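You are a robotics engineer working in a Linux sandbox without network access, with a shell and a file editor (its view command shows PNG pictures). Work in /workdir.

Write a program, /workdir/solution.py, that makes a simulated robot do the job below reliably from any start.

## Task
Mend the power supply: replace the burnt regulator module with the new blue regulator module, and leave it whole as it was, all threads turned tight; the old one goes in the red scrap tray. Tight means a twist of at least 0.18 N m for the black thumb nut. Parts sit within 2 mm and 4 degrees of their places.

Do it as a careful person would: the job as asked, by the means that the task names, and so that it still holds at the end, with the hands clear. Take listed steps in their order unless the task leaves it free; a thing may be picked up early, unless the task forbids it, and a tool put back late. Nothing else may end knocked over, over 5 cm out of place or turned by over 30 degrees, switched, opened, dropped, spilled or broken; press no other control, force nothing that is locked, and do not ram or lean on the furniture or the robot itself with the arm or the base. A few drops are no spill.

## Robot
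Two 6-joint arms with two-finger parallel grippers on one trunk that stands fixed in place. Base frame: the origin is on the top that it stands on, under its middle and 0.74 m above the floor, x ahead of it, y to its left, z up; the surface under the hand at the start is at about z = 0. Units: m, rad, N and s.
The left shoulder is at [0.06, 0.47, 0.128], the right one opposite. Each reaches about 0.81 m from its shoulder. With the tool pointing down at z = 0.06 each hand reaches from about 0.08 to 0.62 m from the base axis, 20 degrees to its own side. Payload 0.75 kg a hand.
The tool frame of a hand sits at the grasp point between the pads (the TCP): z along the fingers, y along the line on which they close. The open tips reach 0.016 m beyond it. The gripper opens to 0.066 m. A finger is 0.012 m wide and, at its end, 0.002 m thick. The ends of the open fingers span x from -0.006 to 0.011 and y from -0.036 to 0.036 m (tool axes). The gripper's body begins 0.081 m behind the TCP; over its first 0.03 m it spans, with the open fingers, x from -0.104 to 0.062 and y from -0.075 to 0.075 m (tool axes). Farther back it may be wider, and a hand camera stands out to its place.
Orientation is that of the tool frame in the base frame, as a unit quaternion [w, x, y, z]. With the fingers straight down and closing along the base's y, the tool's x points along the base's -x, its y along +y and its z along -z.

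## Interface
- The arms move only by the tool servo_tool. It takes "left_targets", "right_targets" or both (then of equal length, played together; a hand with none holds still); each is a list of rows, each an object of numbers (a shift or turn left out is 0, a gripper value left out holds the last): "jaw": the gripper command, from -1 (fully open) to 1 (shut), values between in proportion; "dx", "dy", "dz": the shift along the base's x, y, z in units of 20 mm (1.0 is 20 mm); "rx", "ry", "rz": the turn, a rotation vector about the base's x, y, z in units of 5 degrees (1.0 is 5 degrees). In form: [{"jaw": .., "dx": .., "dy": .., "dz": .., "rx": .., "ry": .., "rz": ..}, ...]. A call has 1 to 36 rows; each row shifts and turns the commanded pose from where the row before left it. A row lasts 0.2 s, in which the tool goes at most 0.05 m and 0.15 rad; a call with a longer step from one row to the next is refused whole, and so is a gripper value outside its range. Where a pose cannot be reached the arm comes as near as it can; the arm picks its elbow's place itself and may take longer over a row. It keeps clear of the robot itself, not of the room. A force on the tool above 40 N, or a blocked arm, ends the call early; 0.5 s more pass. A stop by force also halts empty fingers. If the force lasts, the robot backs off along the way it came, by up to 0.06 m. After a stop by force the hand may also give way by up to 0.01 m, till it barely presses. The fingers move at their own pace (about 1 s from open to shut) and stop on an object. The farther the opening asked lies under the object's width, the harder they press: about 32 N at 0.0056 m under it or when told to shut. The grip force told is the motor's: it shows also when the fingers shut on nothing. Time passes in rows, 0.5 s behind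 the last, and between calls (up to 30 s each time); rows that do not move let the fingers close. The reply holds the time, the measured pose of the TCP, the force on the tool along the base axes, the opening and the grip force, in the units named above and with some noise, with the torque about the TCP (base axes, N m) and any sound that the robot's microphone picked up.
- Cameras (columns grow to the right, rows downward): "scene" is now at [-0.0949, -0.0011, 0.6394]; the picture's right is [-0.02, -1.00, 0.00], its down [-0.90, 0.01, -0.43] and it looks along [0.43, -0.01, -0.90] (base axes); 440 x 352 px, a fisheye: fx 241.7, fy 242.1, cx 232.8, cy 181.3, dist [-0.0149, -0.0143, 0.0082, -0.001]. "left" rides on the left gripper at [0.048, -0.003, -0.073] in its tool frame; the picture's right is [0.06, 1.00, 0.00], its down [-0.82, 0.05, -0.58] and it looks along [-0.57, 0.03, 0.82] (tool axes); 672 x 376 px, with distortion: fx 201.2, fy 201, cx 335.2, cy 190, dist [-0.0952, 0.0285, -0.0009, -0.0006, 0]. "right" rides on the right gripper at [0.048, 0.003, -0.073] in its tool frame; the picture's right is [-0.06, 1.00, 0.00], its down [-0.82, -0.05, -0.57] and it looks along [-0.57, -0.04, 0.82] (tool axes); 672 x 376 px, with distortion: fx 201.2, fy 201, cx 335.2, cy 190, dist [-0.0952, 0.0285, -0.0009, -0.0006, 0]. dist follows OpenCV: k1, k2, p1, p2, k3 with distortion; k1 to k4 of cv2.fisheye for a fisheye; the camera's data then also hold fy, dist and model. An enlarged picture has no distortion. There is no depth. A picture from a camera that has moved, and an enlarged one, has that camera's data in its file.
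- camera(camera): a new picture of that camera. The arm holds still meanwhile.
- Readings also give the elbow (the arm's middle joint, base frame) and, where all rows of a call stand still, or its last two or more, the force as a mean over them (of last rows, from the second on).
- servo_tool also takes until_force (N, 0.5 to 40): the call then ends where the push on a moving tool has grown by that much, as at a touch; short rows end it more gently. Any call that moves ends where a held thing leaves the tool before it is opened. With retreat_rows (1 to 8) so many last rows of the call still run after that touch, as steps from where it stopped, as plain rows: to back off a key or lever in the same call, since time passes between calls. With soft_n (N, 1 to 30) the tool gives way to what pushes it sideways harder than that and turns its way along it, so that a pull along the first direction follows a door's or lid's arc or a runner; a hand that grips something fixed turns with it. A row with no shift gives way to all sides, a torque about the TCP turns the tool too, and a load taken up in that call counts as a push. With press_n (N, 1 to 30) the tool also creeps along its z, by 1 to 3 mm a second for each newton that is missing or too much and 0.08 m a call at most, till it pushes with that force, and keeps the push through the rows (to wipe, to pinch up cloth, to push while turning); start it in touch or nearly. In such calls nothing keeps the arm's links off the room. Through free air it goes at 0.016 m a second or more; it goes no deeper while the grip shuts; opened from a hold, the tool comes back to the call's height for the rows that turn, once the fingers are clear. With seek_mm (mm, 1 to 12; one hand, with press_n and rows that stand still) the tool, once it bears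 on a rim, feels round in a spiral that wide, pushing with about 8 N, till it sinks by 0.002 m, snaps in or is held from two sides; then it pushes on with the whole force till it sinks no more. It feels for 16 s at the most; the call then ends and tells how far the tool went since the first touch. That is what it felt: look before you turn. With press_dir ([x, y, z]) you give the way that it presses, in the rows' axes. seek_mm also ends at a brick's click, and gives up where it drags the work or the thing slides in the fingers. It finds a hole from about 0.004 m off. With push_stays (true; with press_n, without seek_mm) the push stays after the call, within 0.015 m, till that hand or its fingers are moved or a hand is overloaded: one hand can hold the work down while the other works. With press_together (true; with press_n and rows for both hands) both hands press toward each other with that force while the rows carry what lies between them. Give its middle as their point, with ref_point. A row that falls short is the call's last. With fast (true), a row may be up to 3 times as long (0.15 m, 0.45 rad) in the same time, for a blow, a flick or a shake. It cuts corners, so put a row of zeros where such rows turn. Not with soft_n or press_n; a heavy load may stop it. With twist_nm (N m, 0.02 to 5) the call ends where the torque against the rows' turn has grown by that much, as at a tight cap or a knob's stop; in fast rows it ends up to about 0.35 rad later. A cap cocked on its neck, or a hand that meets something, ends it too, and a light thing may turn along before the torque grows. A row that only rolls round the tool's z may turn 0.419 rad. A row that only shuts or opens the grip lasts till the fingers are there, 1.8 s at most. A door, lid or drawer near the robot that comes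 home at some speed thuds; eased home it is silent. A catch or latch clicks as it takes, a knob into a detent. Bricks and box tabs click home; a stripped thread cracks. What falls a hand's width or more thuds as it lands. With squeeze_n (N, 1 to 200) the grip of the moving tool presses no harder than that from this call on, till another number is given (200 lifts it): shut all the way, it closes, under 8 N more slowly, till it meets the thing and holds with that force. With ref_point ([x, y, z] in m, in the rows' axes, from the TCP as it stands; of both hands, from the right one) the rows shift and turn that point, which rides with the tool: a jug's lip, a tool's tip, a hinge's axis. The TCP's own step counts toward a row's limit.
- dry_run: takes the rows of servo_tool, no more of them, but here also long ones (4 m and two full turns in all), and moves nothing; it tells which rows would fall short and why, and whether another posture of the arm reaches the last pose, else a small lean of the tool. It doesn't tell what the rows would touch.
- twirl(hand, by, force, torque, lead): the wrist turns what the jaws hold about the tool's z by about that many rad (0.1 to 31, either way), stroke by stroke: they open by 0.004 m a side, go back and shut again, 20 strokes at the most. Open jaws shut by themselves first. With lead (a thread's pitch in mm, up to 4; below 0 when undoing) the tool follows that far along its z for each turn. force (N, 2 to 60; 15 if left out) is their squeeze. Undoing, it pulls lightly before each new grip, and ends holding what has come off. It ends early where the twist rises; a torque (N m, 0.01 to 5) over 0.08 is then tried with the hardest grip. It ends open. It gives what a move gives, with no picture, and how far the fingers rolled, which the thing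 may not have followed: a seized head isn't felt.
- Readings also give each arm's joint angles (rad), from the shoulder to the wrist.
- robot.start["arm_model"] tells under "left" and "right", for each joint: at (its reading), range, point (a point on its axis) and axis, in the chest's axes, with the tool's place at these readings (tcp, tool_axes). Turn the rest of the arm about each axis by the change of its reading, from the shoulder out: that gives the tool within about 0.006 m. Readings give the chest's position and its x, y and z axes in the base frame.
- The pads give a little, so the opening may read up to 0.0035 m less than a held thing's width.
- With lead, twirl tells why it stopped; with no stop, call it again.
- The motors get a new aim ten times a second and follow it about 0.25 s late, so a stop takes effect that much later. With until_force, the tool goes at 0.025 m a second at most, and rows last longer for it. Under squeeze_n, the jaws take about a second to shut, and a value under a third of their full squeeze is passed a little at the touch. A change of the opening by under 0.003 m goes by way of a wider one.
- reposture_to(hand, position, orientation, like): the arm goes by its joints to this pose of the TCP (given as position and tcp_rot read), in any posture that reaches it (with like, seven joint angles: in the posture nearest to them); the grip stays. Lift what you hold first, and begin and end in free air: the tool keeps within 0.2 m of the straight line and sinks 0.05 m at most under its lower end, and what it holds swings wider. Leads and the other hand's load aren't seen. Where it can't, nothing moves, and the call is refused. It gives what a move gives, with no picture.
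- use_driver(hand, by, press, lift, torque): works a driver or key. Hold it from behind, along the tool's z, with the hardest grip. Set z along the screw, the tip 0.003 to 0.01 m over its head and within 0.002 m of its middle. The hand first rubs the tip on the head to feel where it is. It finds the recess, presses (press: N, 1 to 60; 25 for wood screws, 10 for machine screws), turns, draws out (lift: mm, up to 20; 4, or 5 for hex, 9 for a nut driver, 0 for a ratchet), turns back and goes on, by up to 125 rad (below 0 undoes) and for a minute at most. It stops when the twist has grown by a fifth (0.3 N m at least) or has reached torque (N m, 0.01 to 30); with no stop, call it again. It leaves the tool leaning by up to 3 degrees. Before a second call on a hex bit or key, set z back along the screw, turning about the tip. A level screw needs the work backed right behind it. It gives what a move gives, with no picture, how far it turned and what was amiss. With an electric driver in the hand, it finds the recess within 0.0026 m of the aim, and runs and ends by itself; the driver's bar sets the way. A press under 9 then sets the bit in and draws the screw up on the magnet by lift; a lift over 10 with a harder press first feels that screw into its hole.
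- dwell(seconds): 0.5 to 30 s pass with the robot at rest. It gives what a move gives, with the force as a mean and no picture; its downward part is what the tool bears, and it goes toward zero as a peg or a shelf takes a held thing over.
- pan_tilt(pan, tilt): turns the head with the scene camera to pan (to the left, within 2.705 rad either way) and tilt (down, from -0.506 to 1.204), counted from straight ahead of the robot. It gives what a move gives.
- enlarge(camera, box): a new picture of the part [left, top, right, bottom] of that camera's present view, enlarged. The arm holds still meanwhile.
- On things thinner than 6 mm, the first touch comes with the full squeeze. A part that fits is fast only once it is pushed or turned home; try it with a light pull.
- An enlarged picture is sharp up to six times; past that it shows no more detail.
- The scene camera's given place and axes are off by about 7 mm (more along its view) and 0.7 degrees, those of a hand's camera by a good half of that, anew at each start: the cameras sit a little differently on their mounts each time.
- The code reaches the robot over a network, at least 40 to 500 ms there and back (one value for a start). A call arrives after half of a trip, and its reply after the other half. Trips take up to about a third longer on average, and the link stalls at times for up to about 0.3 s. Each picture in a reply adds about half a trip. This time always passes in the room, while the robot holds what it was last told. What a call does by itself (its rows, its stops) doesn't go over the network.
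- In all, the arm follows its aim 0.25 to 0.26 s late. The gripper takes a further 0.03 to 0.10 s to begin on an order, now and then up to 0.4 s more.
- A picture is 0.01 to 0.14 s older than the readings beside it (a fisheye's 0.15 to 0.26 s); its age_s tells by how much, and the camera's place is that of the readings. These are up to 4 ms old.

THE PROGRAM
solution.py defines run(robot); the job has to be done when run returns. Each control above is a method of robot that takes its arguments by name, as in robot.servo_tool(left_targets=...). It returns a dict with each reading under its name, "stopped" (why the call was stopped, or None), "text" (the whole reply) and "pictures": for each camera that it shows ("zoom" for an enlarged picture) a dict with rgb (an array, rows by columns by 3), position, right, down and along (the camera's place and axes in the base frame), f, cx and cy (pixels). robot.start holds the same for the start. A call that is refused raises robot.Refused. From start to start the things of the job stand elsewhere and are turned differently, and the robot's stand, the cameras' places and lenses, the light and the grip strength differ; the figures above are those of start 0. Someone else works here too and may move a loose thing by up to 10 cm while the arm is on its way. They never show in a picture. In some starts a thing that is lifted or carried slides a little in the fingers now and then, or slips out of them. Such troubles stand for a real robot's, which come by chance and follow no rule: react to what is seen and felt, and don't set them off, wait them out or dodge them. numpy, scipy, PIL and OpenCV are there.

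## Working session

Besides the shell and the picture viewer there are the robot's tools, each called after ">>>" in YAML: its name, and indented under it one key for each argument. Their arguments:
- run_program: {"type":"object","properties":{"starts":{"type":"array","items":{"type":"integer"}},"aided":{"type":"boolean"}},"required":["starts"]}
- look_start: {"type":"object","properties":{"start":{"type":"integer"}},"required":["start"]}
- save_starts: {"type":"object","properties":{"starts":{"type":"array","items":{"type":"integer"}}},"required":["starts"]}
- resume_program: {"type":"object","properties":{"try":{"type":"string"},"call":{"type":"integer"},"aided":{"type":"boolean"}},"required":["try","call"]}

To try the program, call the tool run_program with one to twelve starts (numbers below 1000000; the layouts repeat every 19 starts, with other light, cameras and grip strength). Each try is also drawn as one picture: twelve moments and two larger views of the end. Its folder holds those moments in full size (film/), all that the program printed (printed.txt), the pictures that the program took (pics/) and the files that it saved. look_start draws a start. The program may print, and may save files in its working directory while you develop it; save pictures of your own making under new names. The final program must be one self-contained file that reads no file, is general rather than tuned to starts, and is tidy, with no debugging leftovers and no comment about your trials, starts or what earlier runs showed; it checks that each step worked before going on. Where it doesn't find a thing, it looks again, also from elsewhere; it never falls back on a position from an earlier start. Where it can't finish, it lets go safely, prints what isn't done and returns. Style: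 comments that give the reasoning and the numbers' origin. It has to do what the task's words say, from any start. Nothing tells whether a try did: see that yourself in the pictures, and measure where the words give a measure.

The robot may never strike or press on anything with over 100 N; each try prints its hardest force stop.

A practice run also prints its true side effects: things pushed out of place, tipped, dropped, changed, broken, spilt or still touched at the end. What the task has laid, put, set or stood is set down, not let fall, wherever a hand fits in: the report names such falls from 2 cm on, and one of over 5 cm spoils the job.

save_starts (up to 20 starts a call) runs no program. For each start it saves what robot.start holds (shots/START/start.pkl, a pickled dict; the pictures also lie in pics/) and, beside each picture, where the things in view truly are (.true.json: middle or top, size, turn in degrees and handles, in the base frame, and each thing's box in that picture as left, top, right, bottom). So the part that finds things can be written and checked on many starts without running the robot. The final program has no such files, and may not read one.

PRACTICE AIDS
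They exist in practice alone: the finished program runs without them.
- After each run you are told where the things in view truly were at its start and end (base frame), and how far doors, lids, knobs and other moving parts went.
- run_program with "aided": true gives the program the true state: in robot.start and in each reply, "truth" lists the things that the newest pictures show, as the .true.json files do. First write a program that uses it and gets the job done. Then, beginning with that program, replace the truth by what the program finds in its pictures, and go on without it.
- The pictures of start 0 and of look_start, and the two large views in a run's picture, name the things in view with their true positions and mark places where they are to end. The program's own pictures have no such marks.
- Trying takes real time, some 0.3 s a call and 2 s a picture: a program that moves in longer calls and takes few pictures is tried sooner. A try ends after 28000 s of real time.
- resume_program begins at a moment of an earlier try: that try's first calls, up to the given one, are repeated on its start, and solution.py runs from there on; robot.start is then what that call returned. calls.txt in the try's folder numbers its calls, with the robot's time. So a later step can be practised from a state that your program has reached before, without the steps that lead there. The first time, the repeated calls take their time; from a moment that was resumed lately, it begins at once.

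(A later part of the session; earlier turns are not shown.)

```bash
cd /workdir && cat src/g_job.py src/x_run.py src/x_dbg.py
```

```text
# ---------------------------------------------------------------- the job

def grips_round(point, closing, zero, angles, width):
    """Grips along one line, pointing at angles (degrees) round it, with the camera on either side."""
    closing = np.array(closing, float)
    return [Grip(point, side * closing, turn(closing * angle * DEG) @ zero, width) for angle in angles for side in (1, -1)]


ALL_ROUND = np.arange(-180, 180, 7.5)
MODULE_GRIPS = (grips_round((-2, 0, 23), (0, 0, 1), (0, 1, 0), ALL_ROUND, 46)  # from the tab's end to the top
                + grips_round((0, 10.5, 30.5), (0, 0, 1), (0, -1, 0), np.arange(-55, 56, 5), 31)  # the heat sink alone
                + grips_round((0, 0, 30), (1, 0, 0), (0, 1, 0), ALL_ROUND, 38)  # across the board
                + grips_round((0, 5.1, 36), (0, 1, 0), (0, 0, -1), ALL_ROUND, 20.4))  # from the chip to the fins
# Between the transformer and the stud there is room only for fingers on the chip and the fins.
PULL_GRIPS = grips_round((0, 5.1, 35), (0, 1, 0), (0, 0, -1), (0, -15), 20.4)
# A module that lies on its side can be taken so at a slant, which the socket allows too.
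# At 37 degrees the camera clears the mat by about 13 mm.
PLUG_GRIP = Grip((0, 5.1, 37), (0, -1, 0), (np.sin(37 * DEG), 0, -np.cos(37 * DEG)), 20.4)
COVER_GRIPS = grips_round((0, 0, 87), (0, 1, 0), (0, 0, -1), (0, -15, 15, -30, 30), 14.4)
TRANSFORMER_GRIPS = grips_round((-23, 26, 44), (1, 0, 0), (0, 0, -1), (0,), 46.5)
# The nut lies on the tool's axis, the fingertips 3 mm above its underside.
NUT_GRIP = Grip((0, 0, 9.5), (0, 1, 0), (0, 0, -1), 24.4, 25, PAD * (0, 0, 1))
STROKE = 2.85  # the last joint turns 3.05 rad either way


def steep(grips, pose):
    """Those grips that come from at least 33 degrees above the bench, the steepest first."""
    slopes = [(pose @ grip.pose)[2, 2] for grip in grips]
    return [grips[k] for k in np.argsort(np.round(slopes, 2), kind="stable") if slopes[k] < -np.sin(33 * DEG)]


def hull(solid):
    return block(solid.corners.min(0), solid.corners.max(0))


class Job(Worker):

    def __init__(self, robot):
        self.chassis = Thing("the chassis", CHASSIS)
        self.cover = Thing("the cover", COVER, symmetry=2)
        self.tray = Thing("the scrap tray", TRAY, symmetry=2)
        self.new = Thing("the new module", NEW_MODULE, MODULE_DOWNS)
        self.old = Thing("the burnt module", OLD_MODULE, MODULE_DOWNS)
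        self.nuts = [Thing("a thumb nut", NUT, symmetry=30) for _ in STUDS]
        super().__init__(robot, [self.chassis, self.cover, self.tray, self.new, self.old, *self.nuts])
        self.chassis.mount = self.cover.mount = np.eye(4)
        self.old.mount = SEAT
        for nut, stud in zip(self.nuts, STUDS):
            nut.mount = stud @ shift(z=COVER_TOP)
        self.moved_by = np.eye(4)  # how the robot has shifted the supply, in the supply's frame

    @property
    def supply(self):
        """The part by which the supply is recognised."""
        return self.chassis if self.cover.mount is None else self.cover

    # ---- getting ready

    def prepare(self):
        """The supply and the new module lie on the left, so the right arm is put aside."""
        right = Arm(self.robot, "right")
        right.anchor()
        right.follow(right.swing(right.posture(standing(0.28, -0.42, 0, 0.27) @ DOWN)))
        self.arm.anchor()
        supply = self.calibrate()
        self.survey()
        # Till the cover is off, the socket is taken to be at the far end.
        self.cover.front = supply[:3, 3] - self.shoulder
        self.record(self.cover, supply)
        self.locate(self.tray)
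        self.locate(self.new)

    def spot_supply(self):
        """The supply's pose as the head sees it, with the hand out of its view."""
        self.swing_to(standing(0.32, 0.4, 0, 0.27) @ DOWN)
        for pan, tilt in ((0.35, 1.1), (0.5, 1.0)):
            self.arm.note(self.robot.pan_tilt(pan=pan, tilt=tilt))
            self.arm.play([STILL] * 2)
            self.head = self.head_view()
            for _, guess in self.cover.guesses(self.head, np.array([0.28, 0.14]), 0.22, 5):
                fit = find_cover(self.head_view(place(guess, rectangle(-0.1, 0.1, -0.08, 0.08, COVER_TOP))), guess)
                if fit:
                    return standing(*fit.pose[:2, 3], heading(fit.pose))
        raise Trouble("the power supply cannot be found")

    def calibrate(self):
        """Find the errors of the arm's readings by looking at the cover's vents from many sides."""
        arm, supply = self.arm, self.spot_supply()
        arm.sightings, fingers = [], False
        for yaw, roll, lean in ((0, 0, -0.2), (0, 0.4, -0.2), (0, -0.4, -0.2), (0, 0, -0.6), (1.3, 0, -0.1), (-1.3, 0, -0.1),
                                (2.4, 0, -0.4), (0, 0, 0.15)):
            above = standing(*supply[:2, 3], self.outward(supply[:3, 3]), COVER_TOP)
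            if not self.swing_to(above @ spin(roll, lean) @ spin(z=yaw) @ DOWN @ shift(0.005, 0, -0.1)):
                continue
            if not fingers:
                fingers = arm.sight_fingers()
                arm.calibrate()
            view = arm.look(place(supply, VENTS[:, :3]), 0.03 if len(arm.sightings) < 3 else 0.01)
            fit = find_cover(view, supply)
            log('cal', fingers, fit and (fit.matched, fit.expected, mmdeg(gap(supply, fit.pose))))  #D
            if fit:
                arm.sight(fit, "supply")
                supply = arm.calibrate()["supply"]
        log('zero', arm.zero / DEG, 'mount', six(inverse(arm.told_mount) @ arm.mount), np.abs(arm.misfit).max())  #D
        if not fingers or len(arm.sightings) < 6 or np.abs(arm.misfit).max() > 7:
            raise Trouble("the hand's camera could not be calibrated")
        return supply

    # ---- putting the supply where the hand can work on it

    def workable(self, space, pose):
        """Whether the hand can get at both nuts and at the socket of a supply that stands at a pose."""
        tools = [self.upright(place(pose @ stud, (0, 0, 0.13)), roll) for stud in STUDS for roll in (-2.5, -1, 1, 2.5)]
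        return (all(self.room_for(space, tool, NUT_GRIP.opening, 0) > 0.02 for tool in tools) and
                all(self.room_for(space, pose @ spin(z=off) @ SEAT @ PLUG_GRIP.pose, PLUG_GRIP.opening) > 0.011
                    for off in (-4 * DEG, 4 * DEG)))

    def can_slide(self, space, end):
        """Whether the supply meets nothing on its way to a pose."""
        rooms = [space.room(place(between(self.chassis.pose, end, part), hull(CHASSIS))).min() for part in np.linspace(0, 1, 9)]
        return min(rooms) >= min(0.012, rooms[0])

    def align_supply(self):
        """Draw the supply nearer or turn it, as little as will do."""
        for _ in range(4):
            self.locate(self.supply)
            space, start = self.space(*self.with_parts(self.chassis)), self.chassis.pose
            if self.workable(space, start):
                return
            moves = itertools.product(np.arange(0, 0.13, 0.015), (0, -0.8, 0.8), np.arange(-180, 180, 6) * DEG)
            for distance, way, angle in sorted(moves, key=lambda move: move[0] + 0.1 * abs(move[2]) + MM * abs(move[1])):
                step = turn((0, 0, self.outward(start[:3, 3]) + way)) @ (-distance, 0, 0)
                # The supply slides only roughly to its aim, so that lies a little farther on.
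                aim = shift(*step + 5 * MM * unit(step)) @ start @ spin(z=angle + 4 * DEG * np.sign(angle))
                if (self.workable(space, shift(*step) @ start @ spin(z=angle)) and self.workable(space, aim)
                        and self.can_slide(space, aim)):
                    self.slide_supply(aim)
                    break
            else:
                break
        raise Trouble("the supply cannot be brought within the hand's reach")

    def slide_supply(self, end):
        """Slide the supply on the mat, by its handle or, when it is open, by its transformer."""
        supply, start = self.supply, self.chassis.pose
        space = self.space(*self.with_parts(supply))
        grips = COVER_GRIPS[:2] if supply is self.cover else TRANSFORMER_GRIPS
        for part, grip in itertools.product((1, 0.5, 0.25), self.nearest_first(grips, start)):
            poses = [between(start, end, part * k / 4) for k in range(5)]
            if all(self.room_for(space, pose @ grip.pose, grip.opening) > 0.01 for pose in poses):
                break
        else:
            raise Trouble("the supply cannot be taken hold of")
        log('slide', mmdeg(gap(start, end)), part)  #D
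        self.reach_for(supply, grip)
        self.grasp(supply, grip)
        lead = np.zeros(6)  # how far the soft arm must be ahead of the supply to move it
        for _ in range(12):
            self.regard()
            left = gap(supply.pose, poses[-1])
            log('sliding', mmdeg(left), mmdeg(lead), self.arm.force, self.arm.opening)  #D
            if norm(left[:2]) < 4 * MM and abs(left[5]) < 3 * DEG:
                break
            step = 0.8 * left / max(1, norm(left[:2]) / 0.015, abs(left[5]) / (12 * DEG))
            tool = self.arm.pose
            aim = shift(*lead[:2] + step[:2], 4 * MM) @ frame(tool[:3, 3], turn((0, 0, step[5])) @ tool[:3, :3])
            aim[2, 3] = (start @ grip.pose)[2, 3] + 4 * MM  # a light pull upwards eases the friction
            self.move(aim, 0.003, free=False)
            lead = np.clip(gap(self.arm.pose, aim), -0.015, 0.015)
        reached = standing(*supply.pose[:2, 3], heading(supply.pose))
        self.move(reached @ grip.pose, 0.003, free=False)
        self.let_go(reached)
        self.locate(supply)
        self.moved_by = self.moved_by @ inverse(start) @ self.chassis.pose

    def restore_supply(self):
        """Put the supply back where it stood, unless it is nearly there."""
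        for _ in range(4):
            if norm(self.moved_by[:2, 3]) < 0.015 and abs(heading(self.moved_by)) < 12 * DEG:
                return
            self.locate(self.cover)
            home = self.chassis.pose @ inverse(self.moved_by)
            if not self.can_slide(self.space(*self.with_parts(self.cover)), home):
                return
            self.slide_supply(home)

    def nearest_first(self, grips, pose):
        """Steep grips first, and of these the one that turns the wrist the least."""
        out = turn((0, 0, self.outward(pose[:3, 3])))[:, 0]
        return sorted(grips, key=lambda grip: round((pose @ grip.pose)[2, 2], 2) + 0.004 * (pose @ grip.pose)[:3, 0] @ out)

    # ---- the new module: from lying anyhow to lying on its side

    def side_poses(self, space, near, count=30):
        """Poses on its side from which the new module can be taken for plugging in."""
        rest = self.new.rests[MODULE_DOWNS.index(ON_SIDE)]
        pointing = np.arctan2(*(rest @ PLUG_GRIP.pose)[1::-1, 2])
        poses, tried = [], []
        for spot in self.spots(space, 0.05, near):
            if len(poses) < count and all(norm(spot - other) > 0.05 for other in tried):
                tried.append(spot)
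                for off in np.array([35, 60, 85, -35, -60, -85]) * DEG:
                    pose = standing(*spot[:2], self.outward(spot) + off - pointing) @ rest
                    if (self.out_of_the_way(self.new, pose) and all(
                            self.room_for(space, pose @ spin(x=slip) @ PLUG_GRIP.pose, PLUG_GRIP.opening) > 0.01
                            for slip in (-4 * DEG, 4 * DEG))):
                        poses.append(pose)
        return poses

    def transfer(self, space, grips, start, ends):
        """A grip and one of some poses such that the hand has room at both ends, or None."""
        rooms = {grip: self.room_for(space, start @ grip.pose, grip.opening) for grip in steep(grips, start)
                 if any(steep([grip], end) for end in ends[:1])}
        for need, end in itertools.product((0.011, 0.007), ends):
            for grip in sorted(rooms, key=lambda grip: max((start @ grip.pose)[2, 2], (end @ grip.pose)[2, 2])):
                if rooms[grip] > need and self.room_for(space, end @ grip.pose, grip.opening) > need:
                    return grip, end
        return None

    def turn_new_module(self):
        """Lay the new module on its side; where it lies cramped, it is first moved into the open."""
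        module = self.new
        for _ in range(5):
            self.locate(module)
            space = self.space(module)
            if module.lies(ON_SIDE) and self.best_grip(module, [PLUG_GRIP], space=space):
                return
            sides = self.side_poses(space, module.pose[:3, 3])
            move = self.transfer(space, MODULE_GRIPS, module.pose, sides)
            spots = self.spots(space, 0.07, module.pose[:3, 3])[:40:8]
            for spot, rest, yaw in itertools.product(spots, module.rests[:2], np.arange(8) * np.pi / 4):
                if move:
                    break
                stage = standing(*spot[:2], self.outward(spot) + yaw) @ rest
                if self.transfer(space, MODULE_GRIPS, stage, sides[:10]):
                    move = self.transfer(space, MODULE_GRIPS, module.pose, [stage])
            if not move:
                raise Trouble("there is no room to turn the new module")
            log('move', MODULE_GRIPS.index(move[0]), move[0].width, (module.pose @ move[0].pose)[:3, 2], (move[1] @ move[0].pose)[:3, 2], move[1][:3, 3])  #D
            self.take(module, move[0])
            self.set_down(move[1])
        raise Trouble("the new module does not stay on its side")

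    # ---- laying parts aside

    def out_of_the_way(self, thing, pose):
        """Whether a part at a pose leaves room for the slanted hand to take and plug the new module."""
        if self.new.mount is not None:
            return True
        ends = [self.chassis.pose @ SEAT] + [self.new.pose] * (thing is not self.new and self.new.pose is not None)
        points = np.vstack([place(inverse(pose) @ end @ PLUG_GRIP.pose @ shift(z=-back), hand_points(PLUG_GRIP.opening))
                            for end in ends for back in (0, BACK)])
        corners = thing.solid.corners
        return not ((points > corners.min(0) - 0.025) & (points < corners.max(0) + 0.025)).all(1).any()

    def spot_aside(self, thing, grip, margin):
        """An upright pose on the mat for a part, with a margin (m) of bare mat round it."""
        space, points = self.space(thing), hull(thing.solid)
        for spot in self.spots(space, points[:, 1].max() + margin, thing.pose[:3, 3]):
            for yaw in np.array([0, 30, -30, 60, -60, 90, -90]) * DEG:
                pose = standing(*spot[:2], heading(thing.pose) + yaw) @ thing.rests[0]
                if (space.room(place(pose, points)).min() > margin and self.out_of_the_way(thing, pose)
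                        and self.room_for(space, pose @ grip.pose, grip.opening) > 0.0075):
                    return pose
        raise Trouble(f"there is no room to lay {thing.name} aside")

    # ---- opening the supply

    def spun(self, pose, roll):
        """A nut's pose, taken to be turned so that gripping it puts the last joint at an angle."""
        return standing(*pose[:2, 3], heading(self.upright(pose[:3, 3], roll) @ inverse(NUT_GRIP.pose)), pose[2, 3])

    def gauge_nut(self, nut):
        """Measure a nut on its stud; returns how far it stands above the cover."""
        fit = self.measure(nut, self.look_at(nut, nut.pose, 8 * MM), nut.pose, (0.01, 0.01, 0.005, 0.005, 0.005, 0.001))
        if not fit:
            raise Trouble("a thumb nut is not where it was")
        nut.pose = fit.pose
        return place(inverse(self.cover.pose), nut.pose[:3, 3])[2] - COVER_TOP

    def undo_nut(self, nut):
        arm = self.arm
        self.locate(self.cover)
        nut.mount = inverse(self.cover.pose) @ self.spun(nut.pose, STROKE)
        self.record(self.cover, self.cover.pose)
        self.reach_for(nut, NUT_GRIP, self.cover)
        for stroke in range(9):
            rise = self.gauge_nut(nut)
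            goal = self.spun(nut.pose, STROKE) @ NUT_GRIP.pose
            log('nut', stroke, rise / MM, mmdeg(gap(goal, arm.pose)))  #D
            if norm(gap(goal, arm.pose)[:3]) > 1.5 * MM:
                self.move(goal, 0.003)
            self.grasp(nut, NUT_GRIP)
            arm.play(arm.roll_rows(-2 * STROKE))
            log('stroke', stroke, mmdeg(gap(goal, arm.pose))[:3], arm.torque)  #D
            if stroke == 8:
                break
            self.held = None
            arm.jaws(NUT_GRIP.opening - 4 * MM)
            arm.play(arm.roll_rows(2 * STROKE))
        self.lift(0.025)
        self.regard()
        self.confirm(self.cover)
        self.set_down(self.spun(self.spot_aside(nut, NUT_GRIP, 0.035), 0))
        self.locate(nut)

    def lift_cover(self):
        cover = self.cover
        self.locate(cover)
        grip = self.best_grip(cover, self.nearest_first(COVER_GRIPS, cover.pose), space=self.space(*self.with_parts(cover)))
        if not grip:
            raise Trouble("the cover's handle is out of reach")
        spot = self.spot_aside(cover, grip, 0.02)
        self.reach_for(cover, grip)
        self.grasp(cover, grip)
        self.lift(0.03)
        self.move(shift(z=0.07) @ self.arm.pose)
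        self.set_down(spot)
        self.locate(cover)

    def find_socket(self):
        """The cover looks alike from both ends; the open chassis tells which end has the socket."""
        front = self.chassis.front
        self.locate(self.chassis)
        if self.chassis.front @ front < 0:
            self.cover.pose, self.cover.front = self.cover.pose @ spin(z=np.pi), -self.cover.front
            self.moved_by = spin(z=np.pi) @ self.moved_by @ spin(z=np.pi)

    # ---- changing the modules

    def scrap_old_module(self):
        old, arm = self.old, self.arm
        self.locate(self.tray)
        grip = self.best_grip(old, self.nearest_first(PULL_GRIPS, old.pose), space=self.space(old, self.chassis))
        self.reach_for(old, grip, self.chassis)
        self.grasp(old, grip)
        old.mount = None
        goal = arm.pose
        self.move(shift(z=0.03) @ arm.pose, 0.002, free=False)
        log('pulled', said(arm.reply), mmdeg(gap(goal, arm.pose)))  #D
        self.move(shift(z=0.02) @ arm.pose)
        self.regard()
        space, found = self.space(), []
        for lean, yaw in itertools.product((1, -1, 0.5, -0.5), np.arange(8) * np.pi / 4):
            pose = self.tray.pose @ standing(0, 0, yaw, TRAY_FLOOR) @ old.resting((lean, 0, -1))
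            found.append((min(self.room_for(space, self.tool_for(pose), grip.opening, 0.02), 0.011) + 0.002 * abs(lean), pose))
        self.set_down(max(found, key=lambda pair: pair[0])[1])
        self.locate(self.tray)

    def plug_new_module(self):
        new, arm, chassis = self.new, self.arm, self.chassis
        self.align_supply()
        self.turn_new_module()
        self.take(new, PLUG_GRIP)
        self.regard()
        self.travel(self.tool_for(chassis.pose @ shift(z=0.035) @ SEAT))
        for _ in range(2):
            self.regard()
            self.confirm(chassis, margin=0)
            goal = self.tool_for(chassis.pose @ SEAT)
            self.line_up(goal, UPRIGHT, 0.013, 0.25 * MM)
        for depth in (8, 5, 2, -1, -4, -7, -10):
            self.move(shift(z=depth * MM) @ goal, 0.002, free=False)
            log('plug', depth, mmdeg(gap(goal, arm.pose)), arm.force, said(arm.reply))  #D
        self.regard()
        self.move(goal, 0.002, free=False)
        new.mount = SEAT
        self.let_go(chassis.pose @ SEAT)
        self.locate(chassis)
        fit = self.measure(new, self.look_at(new, new.pose), new.pose)
        log('seated', six(inverse(new.pose) @ fit.pose))  #D

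    def steps(self):
        return [("get ready", self.prepare),
                ("bring the supply within reach", self.align_supply),
                ("turn the new module", self.turn_new_module),
                ("undo the first nut", lambda: self.undo_nut(self.nuts[0])),
                ("undo the second nut", lambda: self.undo_nut(self.nuts[1])),
                ("lift the cover off", self.lift_cover),
                ("find the socket", self.find_socket),
                ("scrap the burnt module", self.scrap_old_module),
                ("plug the new module in", self.plug_new_module)]

# ---- debugging harness
ROBOT=None; COUNT=[0]; TRUTH={}; NAMES={'the chassis':'power supply chassis','the cover':'power supply cover','the scrap tray':'red scrap tray','the new module':'blue regulator module','the burnt module':'burnt regulator module','a thumb nut':'black thumb nut'}
class Spy:
    def __init__(s,r,n=0): s.r=r; s.start=r.start; s.Refused=r.Refused; s.n=n; s.t=0
    def __getattr__(s,k):
        f=getattr(s.r,k)
        def g(**kw):
            out=f(**kw); s.n+=1; s.t=out.get('t',s.t)
            if out.get('truth'): TRUTH['now']=out['truth']
            h=[l for l in said(out) if l.startswith('heard')]
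            if h or out.get('stopped'): log('!!',k,h,out.get('stopped'))
            return out
        return g
def log(*a):
    print('[%d]'%(ROBOT.n if ROBOT else 0),*[round(float(x),4) if isinstance(x,(float,np.floating)) else x for x in a],file=LOG,flush=True)
def dump(name,**kw): save('%s%d.pkl'%(name,ROBOT.n),kw)
def sketch(view,thing,pose,others,E=None):
    if not ROBOT: return
    im=draw(view,pose,thing.solid.edges(view,pose,others) if E is None else E,col=(255,0,0)); k=0
    while os.path.exists('f%04d_%d.jpg'%(ROBOT.n,k)): k+=1
    Image.fromarray(im).save('f%04d_%d.jpg'%(ROBOT.n,k),quality=88)
    if not k: save('v%04d.pkl'%ROBOT.n,dict(view=vd(view),name=thing.name,pose=pose,others=[p for _,p in others]))
def check(job,thing):
    c=place(thing.pose,thing.solid.middle); T=[t for t in TRUTH.get('now',[]) if t['name']==NAMES[thing.name] and 'centre' in t]
    if T: t=min(T,key=lambda t:norm(c-t['centre'])); log('   truth',thing.name,c/MM,'off',(c-t['centre'])/MM,'yaw',round(t['yaw'],1))
def pack(job):
    ix=lambda t:None if t is None else job.things.index(t)
    d={k:v for k,v in job.__dict__.items() if k not in('robot','arm','things','chassis','cover','tray','new','old','nuts','bench','head','views','held','grip')}
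    return dict(d=d,things=[{k:v for k,v in t.__dict__.items() if k in('pose','mount','front')} for t in job.things],heights=job.bench and job.bench.heights,head=job.head and vd(job.head),views=[vd(v) for v in job.views],held=ix(job.held),grip=job.grip and job.grip.__dict__,n=ROBOT.n,
      arm={k:v for k,v in job.arm.__dict__.items() if k not in('robot','chain','reply')},start=job.start0)
def unpack(robot,f):
    p=load(f); live=robot.start; robot.start=p['start']; job=Job(robot); job.__dict__.update(p['d']); job.arm.__dict__.update(p['arm'])
    for t,x in zip(job.things,p['things']): t.__dict__.update(x)
    if p['heights'] is not None: job.bench=Bench.__new__(Bench); job.bench.heights=p['heights']
    job.head=p['head'] and dv(p['head']); job.views=[dv(v) for v in p['views']]; job.held=None if p['held'] is None else job.things[p['held']]
    if p['grip']: job.grip=Grip.__new__(Grip); job.grip.__dict__.update(p['grip'])
    robot.n=p['n']
    if 'left_position' in live: job.arm.note(live)
    return job
import sys, traceback
LOG=sys.stdout
def run(robot):
    global ROBOT,LOG
    LOG=open('log.txt','w'); ROBOT=robot=Spy(robot); first=0
    if 'left' in robot.start['pictures'] and 'right' in robot.start['pictures'] and robot.start.get('t',1)==0: job=Job(robot); job.start0={k:v for k,v in robot.start.items() if k!='truth'}
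    else: job=unpack(robot,RESUME); first=int(RESUME[-6:-4])
    for k,(name,step) in list(enumerate(job.steps()))[first:LAST]:
        save('state%02d.pkl'%k,pack(job)); log('=====',k,name,robot.t,'cpu',time.process_time())
        try: PERFORM(job,step)
        except Exception as e:
            log(traceback.format_exc()); print('FAILED',k,name,robot.n,repr(e)); return
    save('state%02d.pkl'%(k+1),pack(job)); log('===== end',robot.t,'cpu',time.process_time())
PERFORM=lambda job,step: step()

import pickle, os, time
from PIL import Image
np.set_printoptions(precision=2, suppress=True, linewidth=170)
def truth(r,name): return [t for t in r['truth'] if t['name']==name and 'centre' in t]
def save(name,obj): pickle.dump(obj,open(name,'wb'))
def load(name): return pickle.load(open(name,'rb'))
def six(T): return np.r_[T[:3,3]/MM,turn_vector(T)/DEG]
def mmdeg(g): return np.r_[g[:3]/MM,g[3:]/DEG]
def said(r): return [l for l in r['text'].split('\n') if not l.startswith(('left_','right_','chest','head','t:','left joints','right joints'))]
def show(a,tag='',goal=None):
    print(tag,'t',a.reply['t'],'p',a.pose[:3,3]/MM,'' if goal is None else 'err %s'%mmdeg(gap(goal,a.pose)),'F',a.force,'M',a.torque,'w',a.opening,a.grip_force,a.reply['stopped'] or '',said(a.reply) or '')
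def draw(view,T,E,scale=1,col=(0,255,0),im=None):
    if im is None: im=cv2.resize(view.rgb,None,fx=scale,fy=scale,interpolation=cv2.INTER_CUBIC)
    for u in view.project(place(T,E[:,:3])):
        if np.abs(u).max()<5000: cv2.circle(im,tuple(int(round(x)) for x in ((u+.5)*scale-.5)*16),12,col,-1,cv2.LINE_AA,4)
    return im
def keep(a,name,**extra):
    save(name,dict(arm={k:v for k,v in a.__dict__.items() if k not in('robot','chain','reply')},chain=a.chain.__dict__,**extra))
def restore(robot,name,side='left'):
    d=load(name); a=Arm.__new__(Arm); a.__dict__.update(d['arm']); a.robot=robot
    a.chain=Chain.__new__(Chain); a.chain.__dict__.update(d['chain'])
    if robot: 
        a.reply=robot.start
        if side+'_position' in robot.start: a.note(robot.start)
    return a,d
def vd(v): return dict(v.__dict__)
def dv(d):
    v=View.__new__(View); v.__dict__.update(d); return v
```

```bash
cd /workdir && cat dev.py; cat layouts.py; python3 layouts.py
```

```text
import glob
for f in sorted(glob.glob('/workdir/src/[a-w]_*.py'))+['/workdir/src/x_dbg.py','/workdir/src/x_run.py']: exec(compile(open(f).read(),f,'exec'))
def grid(ims,out='m',cols=3,scale=1):
    h=max(i.shape[0] for i in ims);w=max(i.shape[1] for i in ims);rows=(len(ims)+cols-1)//cols
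    W=np.zeros((h*rows,w*cols,3),np.uint8)
    for j,i in enumerate(ims):
        if i.ndim==2: i=np.dstack([i]*3)
        W[j//cols*h:j//cols*h+i.shape[0],j%cols*w:j%cols*w+i.shape[1]]=i
    if scale!=1: W=cv2.resize(W,None,fx=scale,fy=scale,interpolation=cv2.INTER_AREA if scale<1 else cv2.INTER_CUBIC)
    Image.fromarray(W).save('/workdir/v/'+out+'.png')
def gam(im,g=.55): return (255*(im/255.)**g).astype(np.uint8)
def tri(V,pts,F=np.eye(4),cols=3,w=672,h=378):
    "triangulate montage pixel coordinates; result in frame F (mm) and ray misses"
    A=np.zeros((3,3));b=np.zeros(3);R=[]
    for x,y in pts:
        v=V[int(y//h)*cols+int(x//w)]; r=unit(v.pose[:3,:3]@np.r_[(np.array([x%w,y%h])-v.centre)/v.f,1]); P=np.eye(3)-np.outer(r,r); A+=P;b+=P@v.eye;R.append((P,v.eye))
    p=np.linalg.solve(A,b); return place(inverse(F),p)/MM, round(max(norm(P@(p-e)) for P,e in R)/MM,2)
def dimfit(make,dims,views,pose,fixed=(),reaches=(2,1.5,1,.6,.4,.4),nuis=(.3*MM,.1*DEG)):
    "fit a Solid's dimensions (dict, mm), its pose and small per-view corrections"
    names=[k for k in dims if k not in fixed]; n=len(names); P=[np.eye(4)]*len(views); X=np.zeros((len(views),6)); d0=dict(dims)
    for reach in reaches:
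        S=make(**dims); G=[(make(**{**dims,k:dims[k]+1e-3}).samples[:,:3]-S.samples[:,:3])/1e-3 for k in names]
        idx={tuple(np.round(s,9)):i for i,s in enumerate(S.samples)}
        N=n+6+6*len(views); H=np.zeros((N,N)); b=np.zeros(N); tot=m=0
        for j,v in enumerate(views):
            T=pose@nudge(X[j]); E=S.edges(v,T)
            if not len(E): continue
            I=[idx[tuple(np.round(e[:6],9))] for e in E]
            span=max(2.5,reach*MM*v.f/norm(T[:3,3]-v.eye)); im=cv2.GaussianBlur(tone(v.rgb),(0,0),max(.7,span/10))
            px,ac,wh,st=find_steps(v,im,moved(T,E),span); w=st/(1+(wh/(span/2))**2)**2; k=np.arange(len(E)),w.argmax(1); miss,w=wh[k],w[k]
            loc=(place(T,E[:,:3])-v.eye)@v.pose[:3,:3]; sl=v.f/loc[:,2:]*np.c_[ac,-(ac*loc[:,:2]).sum(1)/loc[:,2]]@v.pose[:3,:3].T@T[:3,:3]
            J=np.zeros((len(E),N)); J[:,:n]=np.array([(sl*g[I]).sum(1) for g in G]).T; J6=np.c_[sl,np.cross(E[:,:3],sl)]; J[:,n:n+6]=J6; J[:,n+6+6*j:n+12+6*j]=J6
            H+=J.T@(J*w[:,None]); b+=J.T@(w*miss); tot+=len(E); m+=((abs(miss)<1.5)&(w>.1)).sum()
        pr=np.r_[np.full(n,1/2**2),[1/.005**2]*3,[1/.05**2]*3,np.tile([1/nuis[0]**2]*3+[1/nuis[1]**2]*3,len(views))]*4
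        b[n+6:]-=pr[n+6:]*X.ravel(); x=np.linalg.solve(H+np.diag(pr),b)
        dims={**dims,**{k:dims[k]+x[i] for i,k in enumerate(names)}}; pose=pose@nudge(x[n:n+6]); X+=x[n+6:].reshape(-1,6)
    sd=np.sqrt(np.diag(np.linalg.inv(H+np.diag(pr))))
    print(m,tot,six(pose)); print(', '.join('%s=%.1f%s'%(k,dims[k],'?' if sd[i]>.3 else '') for i,k in enumerate(names)))
    return dims,pose,[pose@nudge(x) for x in X]
def colours(S,views,poses):
    out={}
    for v,T in zip(views,poses):
        u=np.mgrid[4:668:5,4:374:5].reshape(2,-1).T; r=unit(np.c_[(u-v.centre)/v.f,np.ones(len(u))]@v.pose[:3,:3].T); d,c=S.cast(T,v.eye,r)
        ok=~behind_fingers(v,v.eye+r*.2)
        for k,p in zip(np.round(c[ok]).astype(int),v.rgb[u[ok,1],u[ok,0]]): out.setdefault(tuple(map(int,k)),[]).append(p)
    for k,p in sorted(out.items(),key=lambda a:-len(a[1]))[:26]: print(k,len(p),np.median(p,0))
class Fake:
    start={}; n=0
def job_at(f):
    import glob
    return unpack(Fake(),glob.glob(f)[0])
def mapimg(job,extra=(),scale=4):
    h=np.clip(job.bench.heights/.12,0,1); im=np.dstack([(255*(1-h)).astype(np.uint8)]*3); im=cv2.resize(im,None,fx=scale,fy=scale,interpolation=0)
    px=lambda P:(((P-Bench.CORNER)[:,1::-1]/Bench.CELL+.5)*scale).astype(np.int32)
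    for t in job.things:
        if t.pose is not None: cv2.polylines(im,[cv2.convexHull(px(place(t.pose,t.solid.corners)))],True,(255,0,0))
    for P,c in extra:
        for u in px(P): cv2.circle(im,tuple(map(int,u)),1,c,-1)
    return im[::-1,::-1].copy()
def view_from(job,png,opening):
    import json,glob
    png=glob.glob(png)[0]; d=json.load(open(png[:-3]+'json')); d['rgb']=np.array(Image.open(png).convert('RGB')); a=job.arm
    tool=camera_pose(d)@inverse(a.told_mount); z=a.zero; a.zero=z*0; q=a.posture(tool,-1); a.zero=z; T=a.chain.pose(q+z)
    return View(d,T@a.mount,T,q,opening)
import json,numpy as np
names=None
for s in range(19):
    th={}
    for c in('scene','left','right'):
        for t in json.load(open(f'shots/{s}/pics/000_{c}.true.json'))['things']:
            if 'centre' in t: th.setdefault(t['name'],t)
    if s==0:
        for k,t in th.items(): print(k,t.get('centre'),t.get('size'),t.get('yaw'))
    f=lambda n:('%.3f,%.3f,%4.0f'%(*th[n]['centre'][:2],th[n].get('yaw',999)) if n in th else '-')
    print(s,'|'.join(f(n) for n in('power supply cover','blue regulator module','red scrap tray','pink module holder','pink card holder')))
power supply chassis [0.314, 0.06, 0.042] [0.156, 0.106, 0.084] -56.0
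power supply cover [0.314, 0.06, 0.053] [0.156, 0.106, 0.089] -56.0
blue regulator module [0.395, 0.209, 0.01] [0.038, 0.02, 0.046] -114.0
black thumb nut [0.282, 0.109, 0.079] [0.025, 0.025, 0.013] -56.0
serial card [0.298, -0.127, 0.044] [0.1, 0.012, 0.076] -90.0
video card [0.266, -0.127, 0.044] [0.1, 0.012, 0.076] -90.0
processor card [0.33, -0.127, 0.044] [0.1, 0.012, 0.076] -90.0
memory card [0.234, -0.127, 0.044] [0.1, 0.012, 0.076] -90.0
sound card [0.362, -0.127, 0.044] [0.1, 0.012, 0.076] -90.0
program card [0.394, -0.127, 0.044] [0.1, 0.012, 0.076] -90.0
pink card holder [0.315, -0.127, 0.018] [0.116, 0.188, 0.036] -90.0
spacer sleeve [0.452, -0.077, 0.046] [0.014, 0.014, 0.081] 90.0
red scrap tray [0.43, 0.325, 0.014] [0.1, 0.084, 0.028] 133.0
0 0.314,0.060, -56|0.395,0.209,-114|0.430,0.325, 133|-|0.315,-0.127, -90
1 0.377,0.088, -28|0.220,0.002,-169|-|0.285,0.265, -90|0.315,-0.127, -90
2 0.298,0.164,-100|0.184,0.231,  20|0.279,0.355,-103|0.185,0.365, -90|-
3 0.254,0.080, -64|0.407,0.017,  -5|-|-|0.315,-0.127, -90
4 0.262,0.079, -67|0.398,0.037,-116|-|0.285,0.265, -90|0.315,-0.127, -90
5 0.395,0.104, -59|0.309,0.339,  57|0.191,0.153,  38|-|0.315,-0.127, -90
6 0.261,0.032, -92|0.270,0.183, 144|-|-|0.315,-0.127, -90
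7 0.206,0.076, -94|0.244,0.376, 157|0.389,0.232,-170|0.235,0.265, -90|-
8 0.324,0.060, -80|0.199,0.243,-176|0.400,0.259, -52|0.285,0.265, -90|-
9 0.273,0.078,-121|0.288,0.362, 128|0.398,0.317,-102|0.285,0.265, -90|-
10 0.202,0.102, -54|0.409,0.232,   0|0.417,0.105, 102|0.408,0.287,-105|-
11 0.409,0.056, -95|0.308,0.191, -17|-|-|0.315,-0.127, -90
12 0.315,0.053,-137|0.143,0.302,-143|-|-|0.315,-0.127, -90
13 0.327,0.061, -88|0.150,0.204,-133|0.412,0.215, -83|-|0.315,-0.127, -90
14 0.246,0.155, -84|0.397,0.144, 145|0.352,0.368, -51|0.235,0.365, -90|-
15 0.290,0.037, -88|0.437,0.025,  91|0.419,0.230,  96|0.285,0.266, -90|0.315,-0.127, -90
16 0.211,0.090,-105|0.363,0.157,-150|0.381,0.288, -77|0.235,0.265, -90|-
17 0.268,0.110,-122|0.430,0.114, 127|0.376,0.328, -75|0.285,0.265, -90|-
18 0.299,0.044,-108|0.206,0.316,  18|0.403,0.241, 104|-|0.315,-0.127, -90
```

```bash
cd /workdir && ./L 030 139 | head -80; ls runs/030_start0 | tr '\n' ' '; ls runs/031* | tr '\n' ' '; cat src/x_e20.py
```

```text
[139] fit the new module 147 0.82 0.86 [ 1.19 -0.63 0.05 0.04 0. 0.76]
[139] truth the new module [141.01 159.11 18.25] off [5.01 5.11 0.25] yaw 43.0
[139] ===== 3 undo the first nut 232.7 cpu 2.2403
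[139] travel 0 0 13 18
[142] fit cover (312, 312, [ 0.43, -0.12, 0.09, 0. , -0.08, -0.49]))
[142] truth the cover [300.33 72.64 52.49] off [ 8.33 7.64 -0.51] yaw -42.0
[142] truth the cover [300.33 72.64 52.49] off [ 8.33 7.64 -0.51] yaw -42.0
[143] travel 0 0 39 10
[147] fit cover (188, 188, [-0.52, 0.89, -0.84, -0.06, 0.1 , -0.08]))
[147] truth the cover [299.9 73.58 51.65] off [ 7.9 8.58 -1.35] yaw -42.0
[149] at [-0.01 -0.35 -0.38 -0.12 -0.02 -0.29]
[151] fit a thumb nut 98 0.7 0.82 [-0.39 0.1 -0.06 -0.01 -0.01 -0. ]
[151] nut 0 -0.0651 [-0.12 0.33 -0.55 -0.39 0.13 -0.22]
[153] grasp a thumb nut 0.024 25.5
[154] stroke 0 [0.6 1. 0.18] [-0.13 -0.11 -0.04]
[158] fit a thumb nut 108 0.77 0.81 [-0.08 0.19 0.73 -0.01 -0.01 0. ]
[158] nut 1 0.6602 [ 0.34 1.15 -1.08 -0.25 0.3 0.21]
[161] grasp a thumb nut 0.0237 24.9
[162] stroke 1 [ 0.94 -0.94 2.8 ] [ 0.2 0.13 -0.04]
[166] fit a thumb nut 88 0.63 0.84 [-1.05 0.4 -0.31 0.01 -0. 0. ]
[166] nut 2 0.3471 [ 1. -0.54 2.06 -0.35 -0.11 0.17]
[169] grasp a thumb nut 0.0227 24.0
[170] stroke 2 [-0.05 6.53 -2.07] [-0.03 0.16 -0.01]
[174] fit a thumb nut 91 0.68 0.83 [-0.48 3.98 1.5 0. -0. 0. ]
[174] nut 3 1.8525 [-1.07 -1.29 -2.03 0.56 0.17 0.01]
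[177] grasp a thumb nut 0.0232 24.7
[178] stroke 3 [ 1.56 4.99 -3.59] [-0.19 -0.11 0. ]
[182] fit a thumb nut 102 0.73 0.84 [ 1.28 2.71 1.33 0. 0. -0. ]
[182] nut 4 3.1962 [-1.59 -1.96 -4.63 -0.2 0.11 0.13]
[185] grasp a thumb nut 0.0236 24.8
[186] stroke 4 [ 1.64 -0.83 -2.13] [ 0.14 0.28 -0.04]
[190] fit a thumb nut 116 0.79 0.84 [0.09 0.32 0.96 0. 0.01 0. ]
[190] nut 5 4.155 [ 1.25 -0.41 -1.87 -0.26 -0.12 0.23]
[193] grasp a thumb nut 0.0243 25.3
[194] stroke 5 [ 1.16 0.45 -1.67] [-0.05 0.01 0.02]
[198] fit a thumb nut 106 0.74 0.83 [ 0.64 0.42 1.35 -0.01 -0.01 -0. ]
[198] nut 6 5.5083 [ 0.66 1.27 -2.61 -0. 0.14 0.39]
[201] grasp a thumb nut 0.0237 25.2
[202] stroke 6 [ 0.35 1.43 -1.58] [-0.01 -0.04 -0.02]
[206] fit a thumb nut 96 0.68 0.84 [ 0.26 0.35 0.91 0.01 -0.01 -0. ]
[206] nut 7 6.4158 [-1.57 -0.3 -0.46 0.01 0.07 -0.23]
[209] grasp a thumb nut 0.0231 24.8
[210] stroke 7 [0.61 0.47 0.81] [-0.03 0.06 0.01]
[214] fit a thumb nut 100 0.72 0.84 [ 0.16 0.84 -0.43 -0.01 -0.01 0. ]
[214] nut 8 5.991 [-0.03 -0.09 2.67 -0.08 -0.01 -0.05]
[217] grasp a thumb nut 0.0233 23.3
[218] stroke 8 [ 0.39 2.08 -2.67] [-0.09 -0.13 0. ]
[221] fit a thumb nut 65 0.64 0.81 [-1.25 3.21 -3.21 4.35 1.52 0.28]
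[221] in hand a thumb nut [-0.02 0.24 0.79 -0.42 -4.06 0.27]
[221] truth a thumb nut [344.58 48.03 106.89] off [ 7.58 12.03 -5.11] yaw -5.0
[223] fit cover (150, 162, [-0.86, 7.07, 0.73, -0.25, -0.17, 3.39]))
[223] Traceback (most recent call last):
 File "solution.py", line 1770, in run
 try: PERFORM(job,step)
 ~~~~~~~^^^^^^^^^^
 File "solution.py", line 1774, in <lambda>
 PERFORM=lambda job,step: step()
 ~~~~^^
 File "solution.py", line 1686, in <lambda>
 ("undo the first nut", lambda: self.undo_nut(self.nuts[0])),
 ~~~~~~~~~~~~~^^^^^^^^^^^^^^
 File "solution.py", line 1612, in undo_nut
 self.confirm(self.cover)
 ~~~~~~~~~~~~^^^^^^^^^^^^
 File "solution.py", line 1212, in confirm
 raise Trouble(f"{thing.name} is not where it was")
<run_path>.Trouble: the cover is not where it was

calls.txt f0113_0.jpg f0113_1.jpg f0117_0.jpg f0129_0.jpg f0139_0.jpg f0142_0.jpg f0147_0.jpg f0151_0.jpg f0158_0.jpg f0166_0.jpg f0174_0.jpg f0182_0.jpg f0190_0.jpg f0198_0.jpg f0206_0.jpg f0214_0.jpg f0221_0.jpg f0223_0.jpg film film.png log.txt pics printed.txt solution.py state02.pkl state03.pkl v0113.pkl v0117.pkl v0129.pkl v0139.pkl v0142.pkl v0147.pkl v0151.pkl v0158.pkl v0166.pkl v0174.pkl v0182.pkl v0190.pkl v0198.pkl v0206.pkl v0214.pkl v0221.pkl v0223.pkl calls.txt f0142_0.jpg f0147_0.jpg f0167_0.jpg f0174_0.jpg f0181_0.jpg f0188_0.jpg film film.png log.txt pics printed.txt solution.py state03.pkl v0142.pkl v0147.pkl v0167.pkl v0174.pkl v0181.pkl v0188.pkl def undo_nut(self, nut):
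    arm = self.arm
    self.locate(self.cover)
    nut.mount = inverse(self.cover.pose) @ self.spun(nut.pose, STROKE)
    self.record(self.cover, self.cover.pose)
    self.reach_for(nut, NUT_GRIP, self.cover)
    goal=nut.pose@NUT_GRIP.pose; q0=arm.joints
    def L(t): log(t,mmdeg(gap(goal,arm.pose))[:3],'dq',(arm.joints-q0)[:5]*1e3,'c-q',(arm.command-arm.reading)*1e3,arm.force)
    L('start')
    for k in range(2):
        arm.play(arm.roll_rows(-2*STROKE)); L('free -'); arm.play([STILL]*3); L('wait')
        arm.play(arm.roll_rows(2*STROKE)); L('free +'); arm.play([STILL]*3); L('wait')
    for stroke in range(4):
        arm.play(arm.relax()); arm.jaws(0,squeeze_n=25); L('shut')
        arm.play(arm.roll_rows(-2 * STROKE)); L('undo')
        arm.jaws(NUT_GRIP.opening - 4 * MM); L('open')
        arm.play(arm.roll_rows(2 * STROKE)); L('back')
        log(self.gauge_nut(nut)/MM,(nut.pose@NUT_GRIP.pose-goal)[:3,3]/MM); L('looked')
    raise Trouble('end')
Job.undo_nut=undo_nut
```

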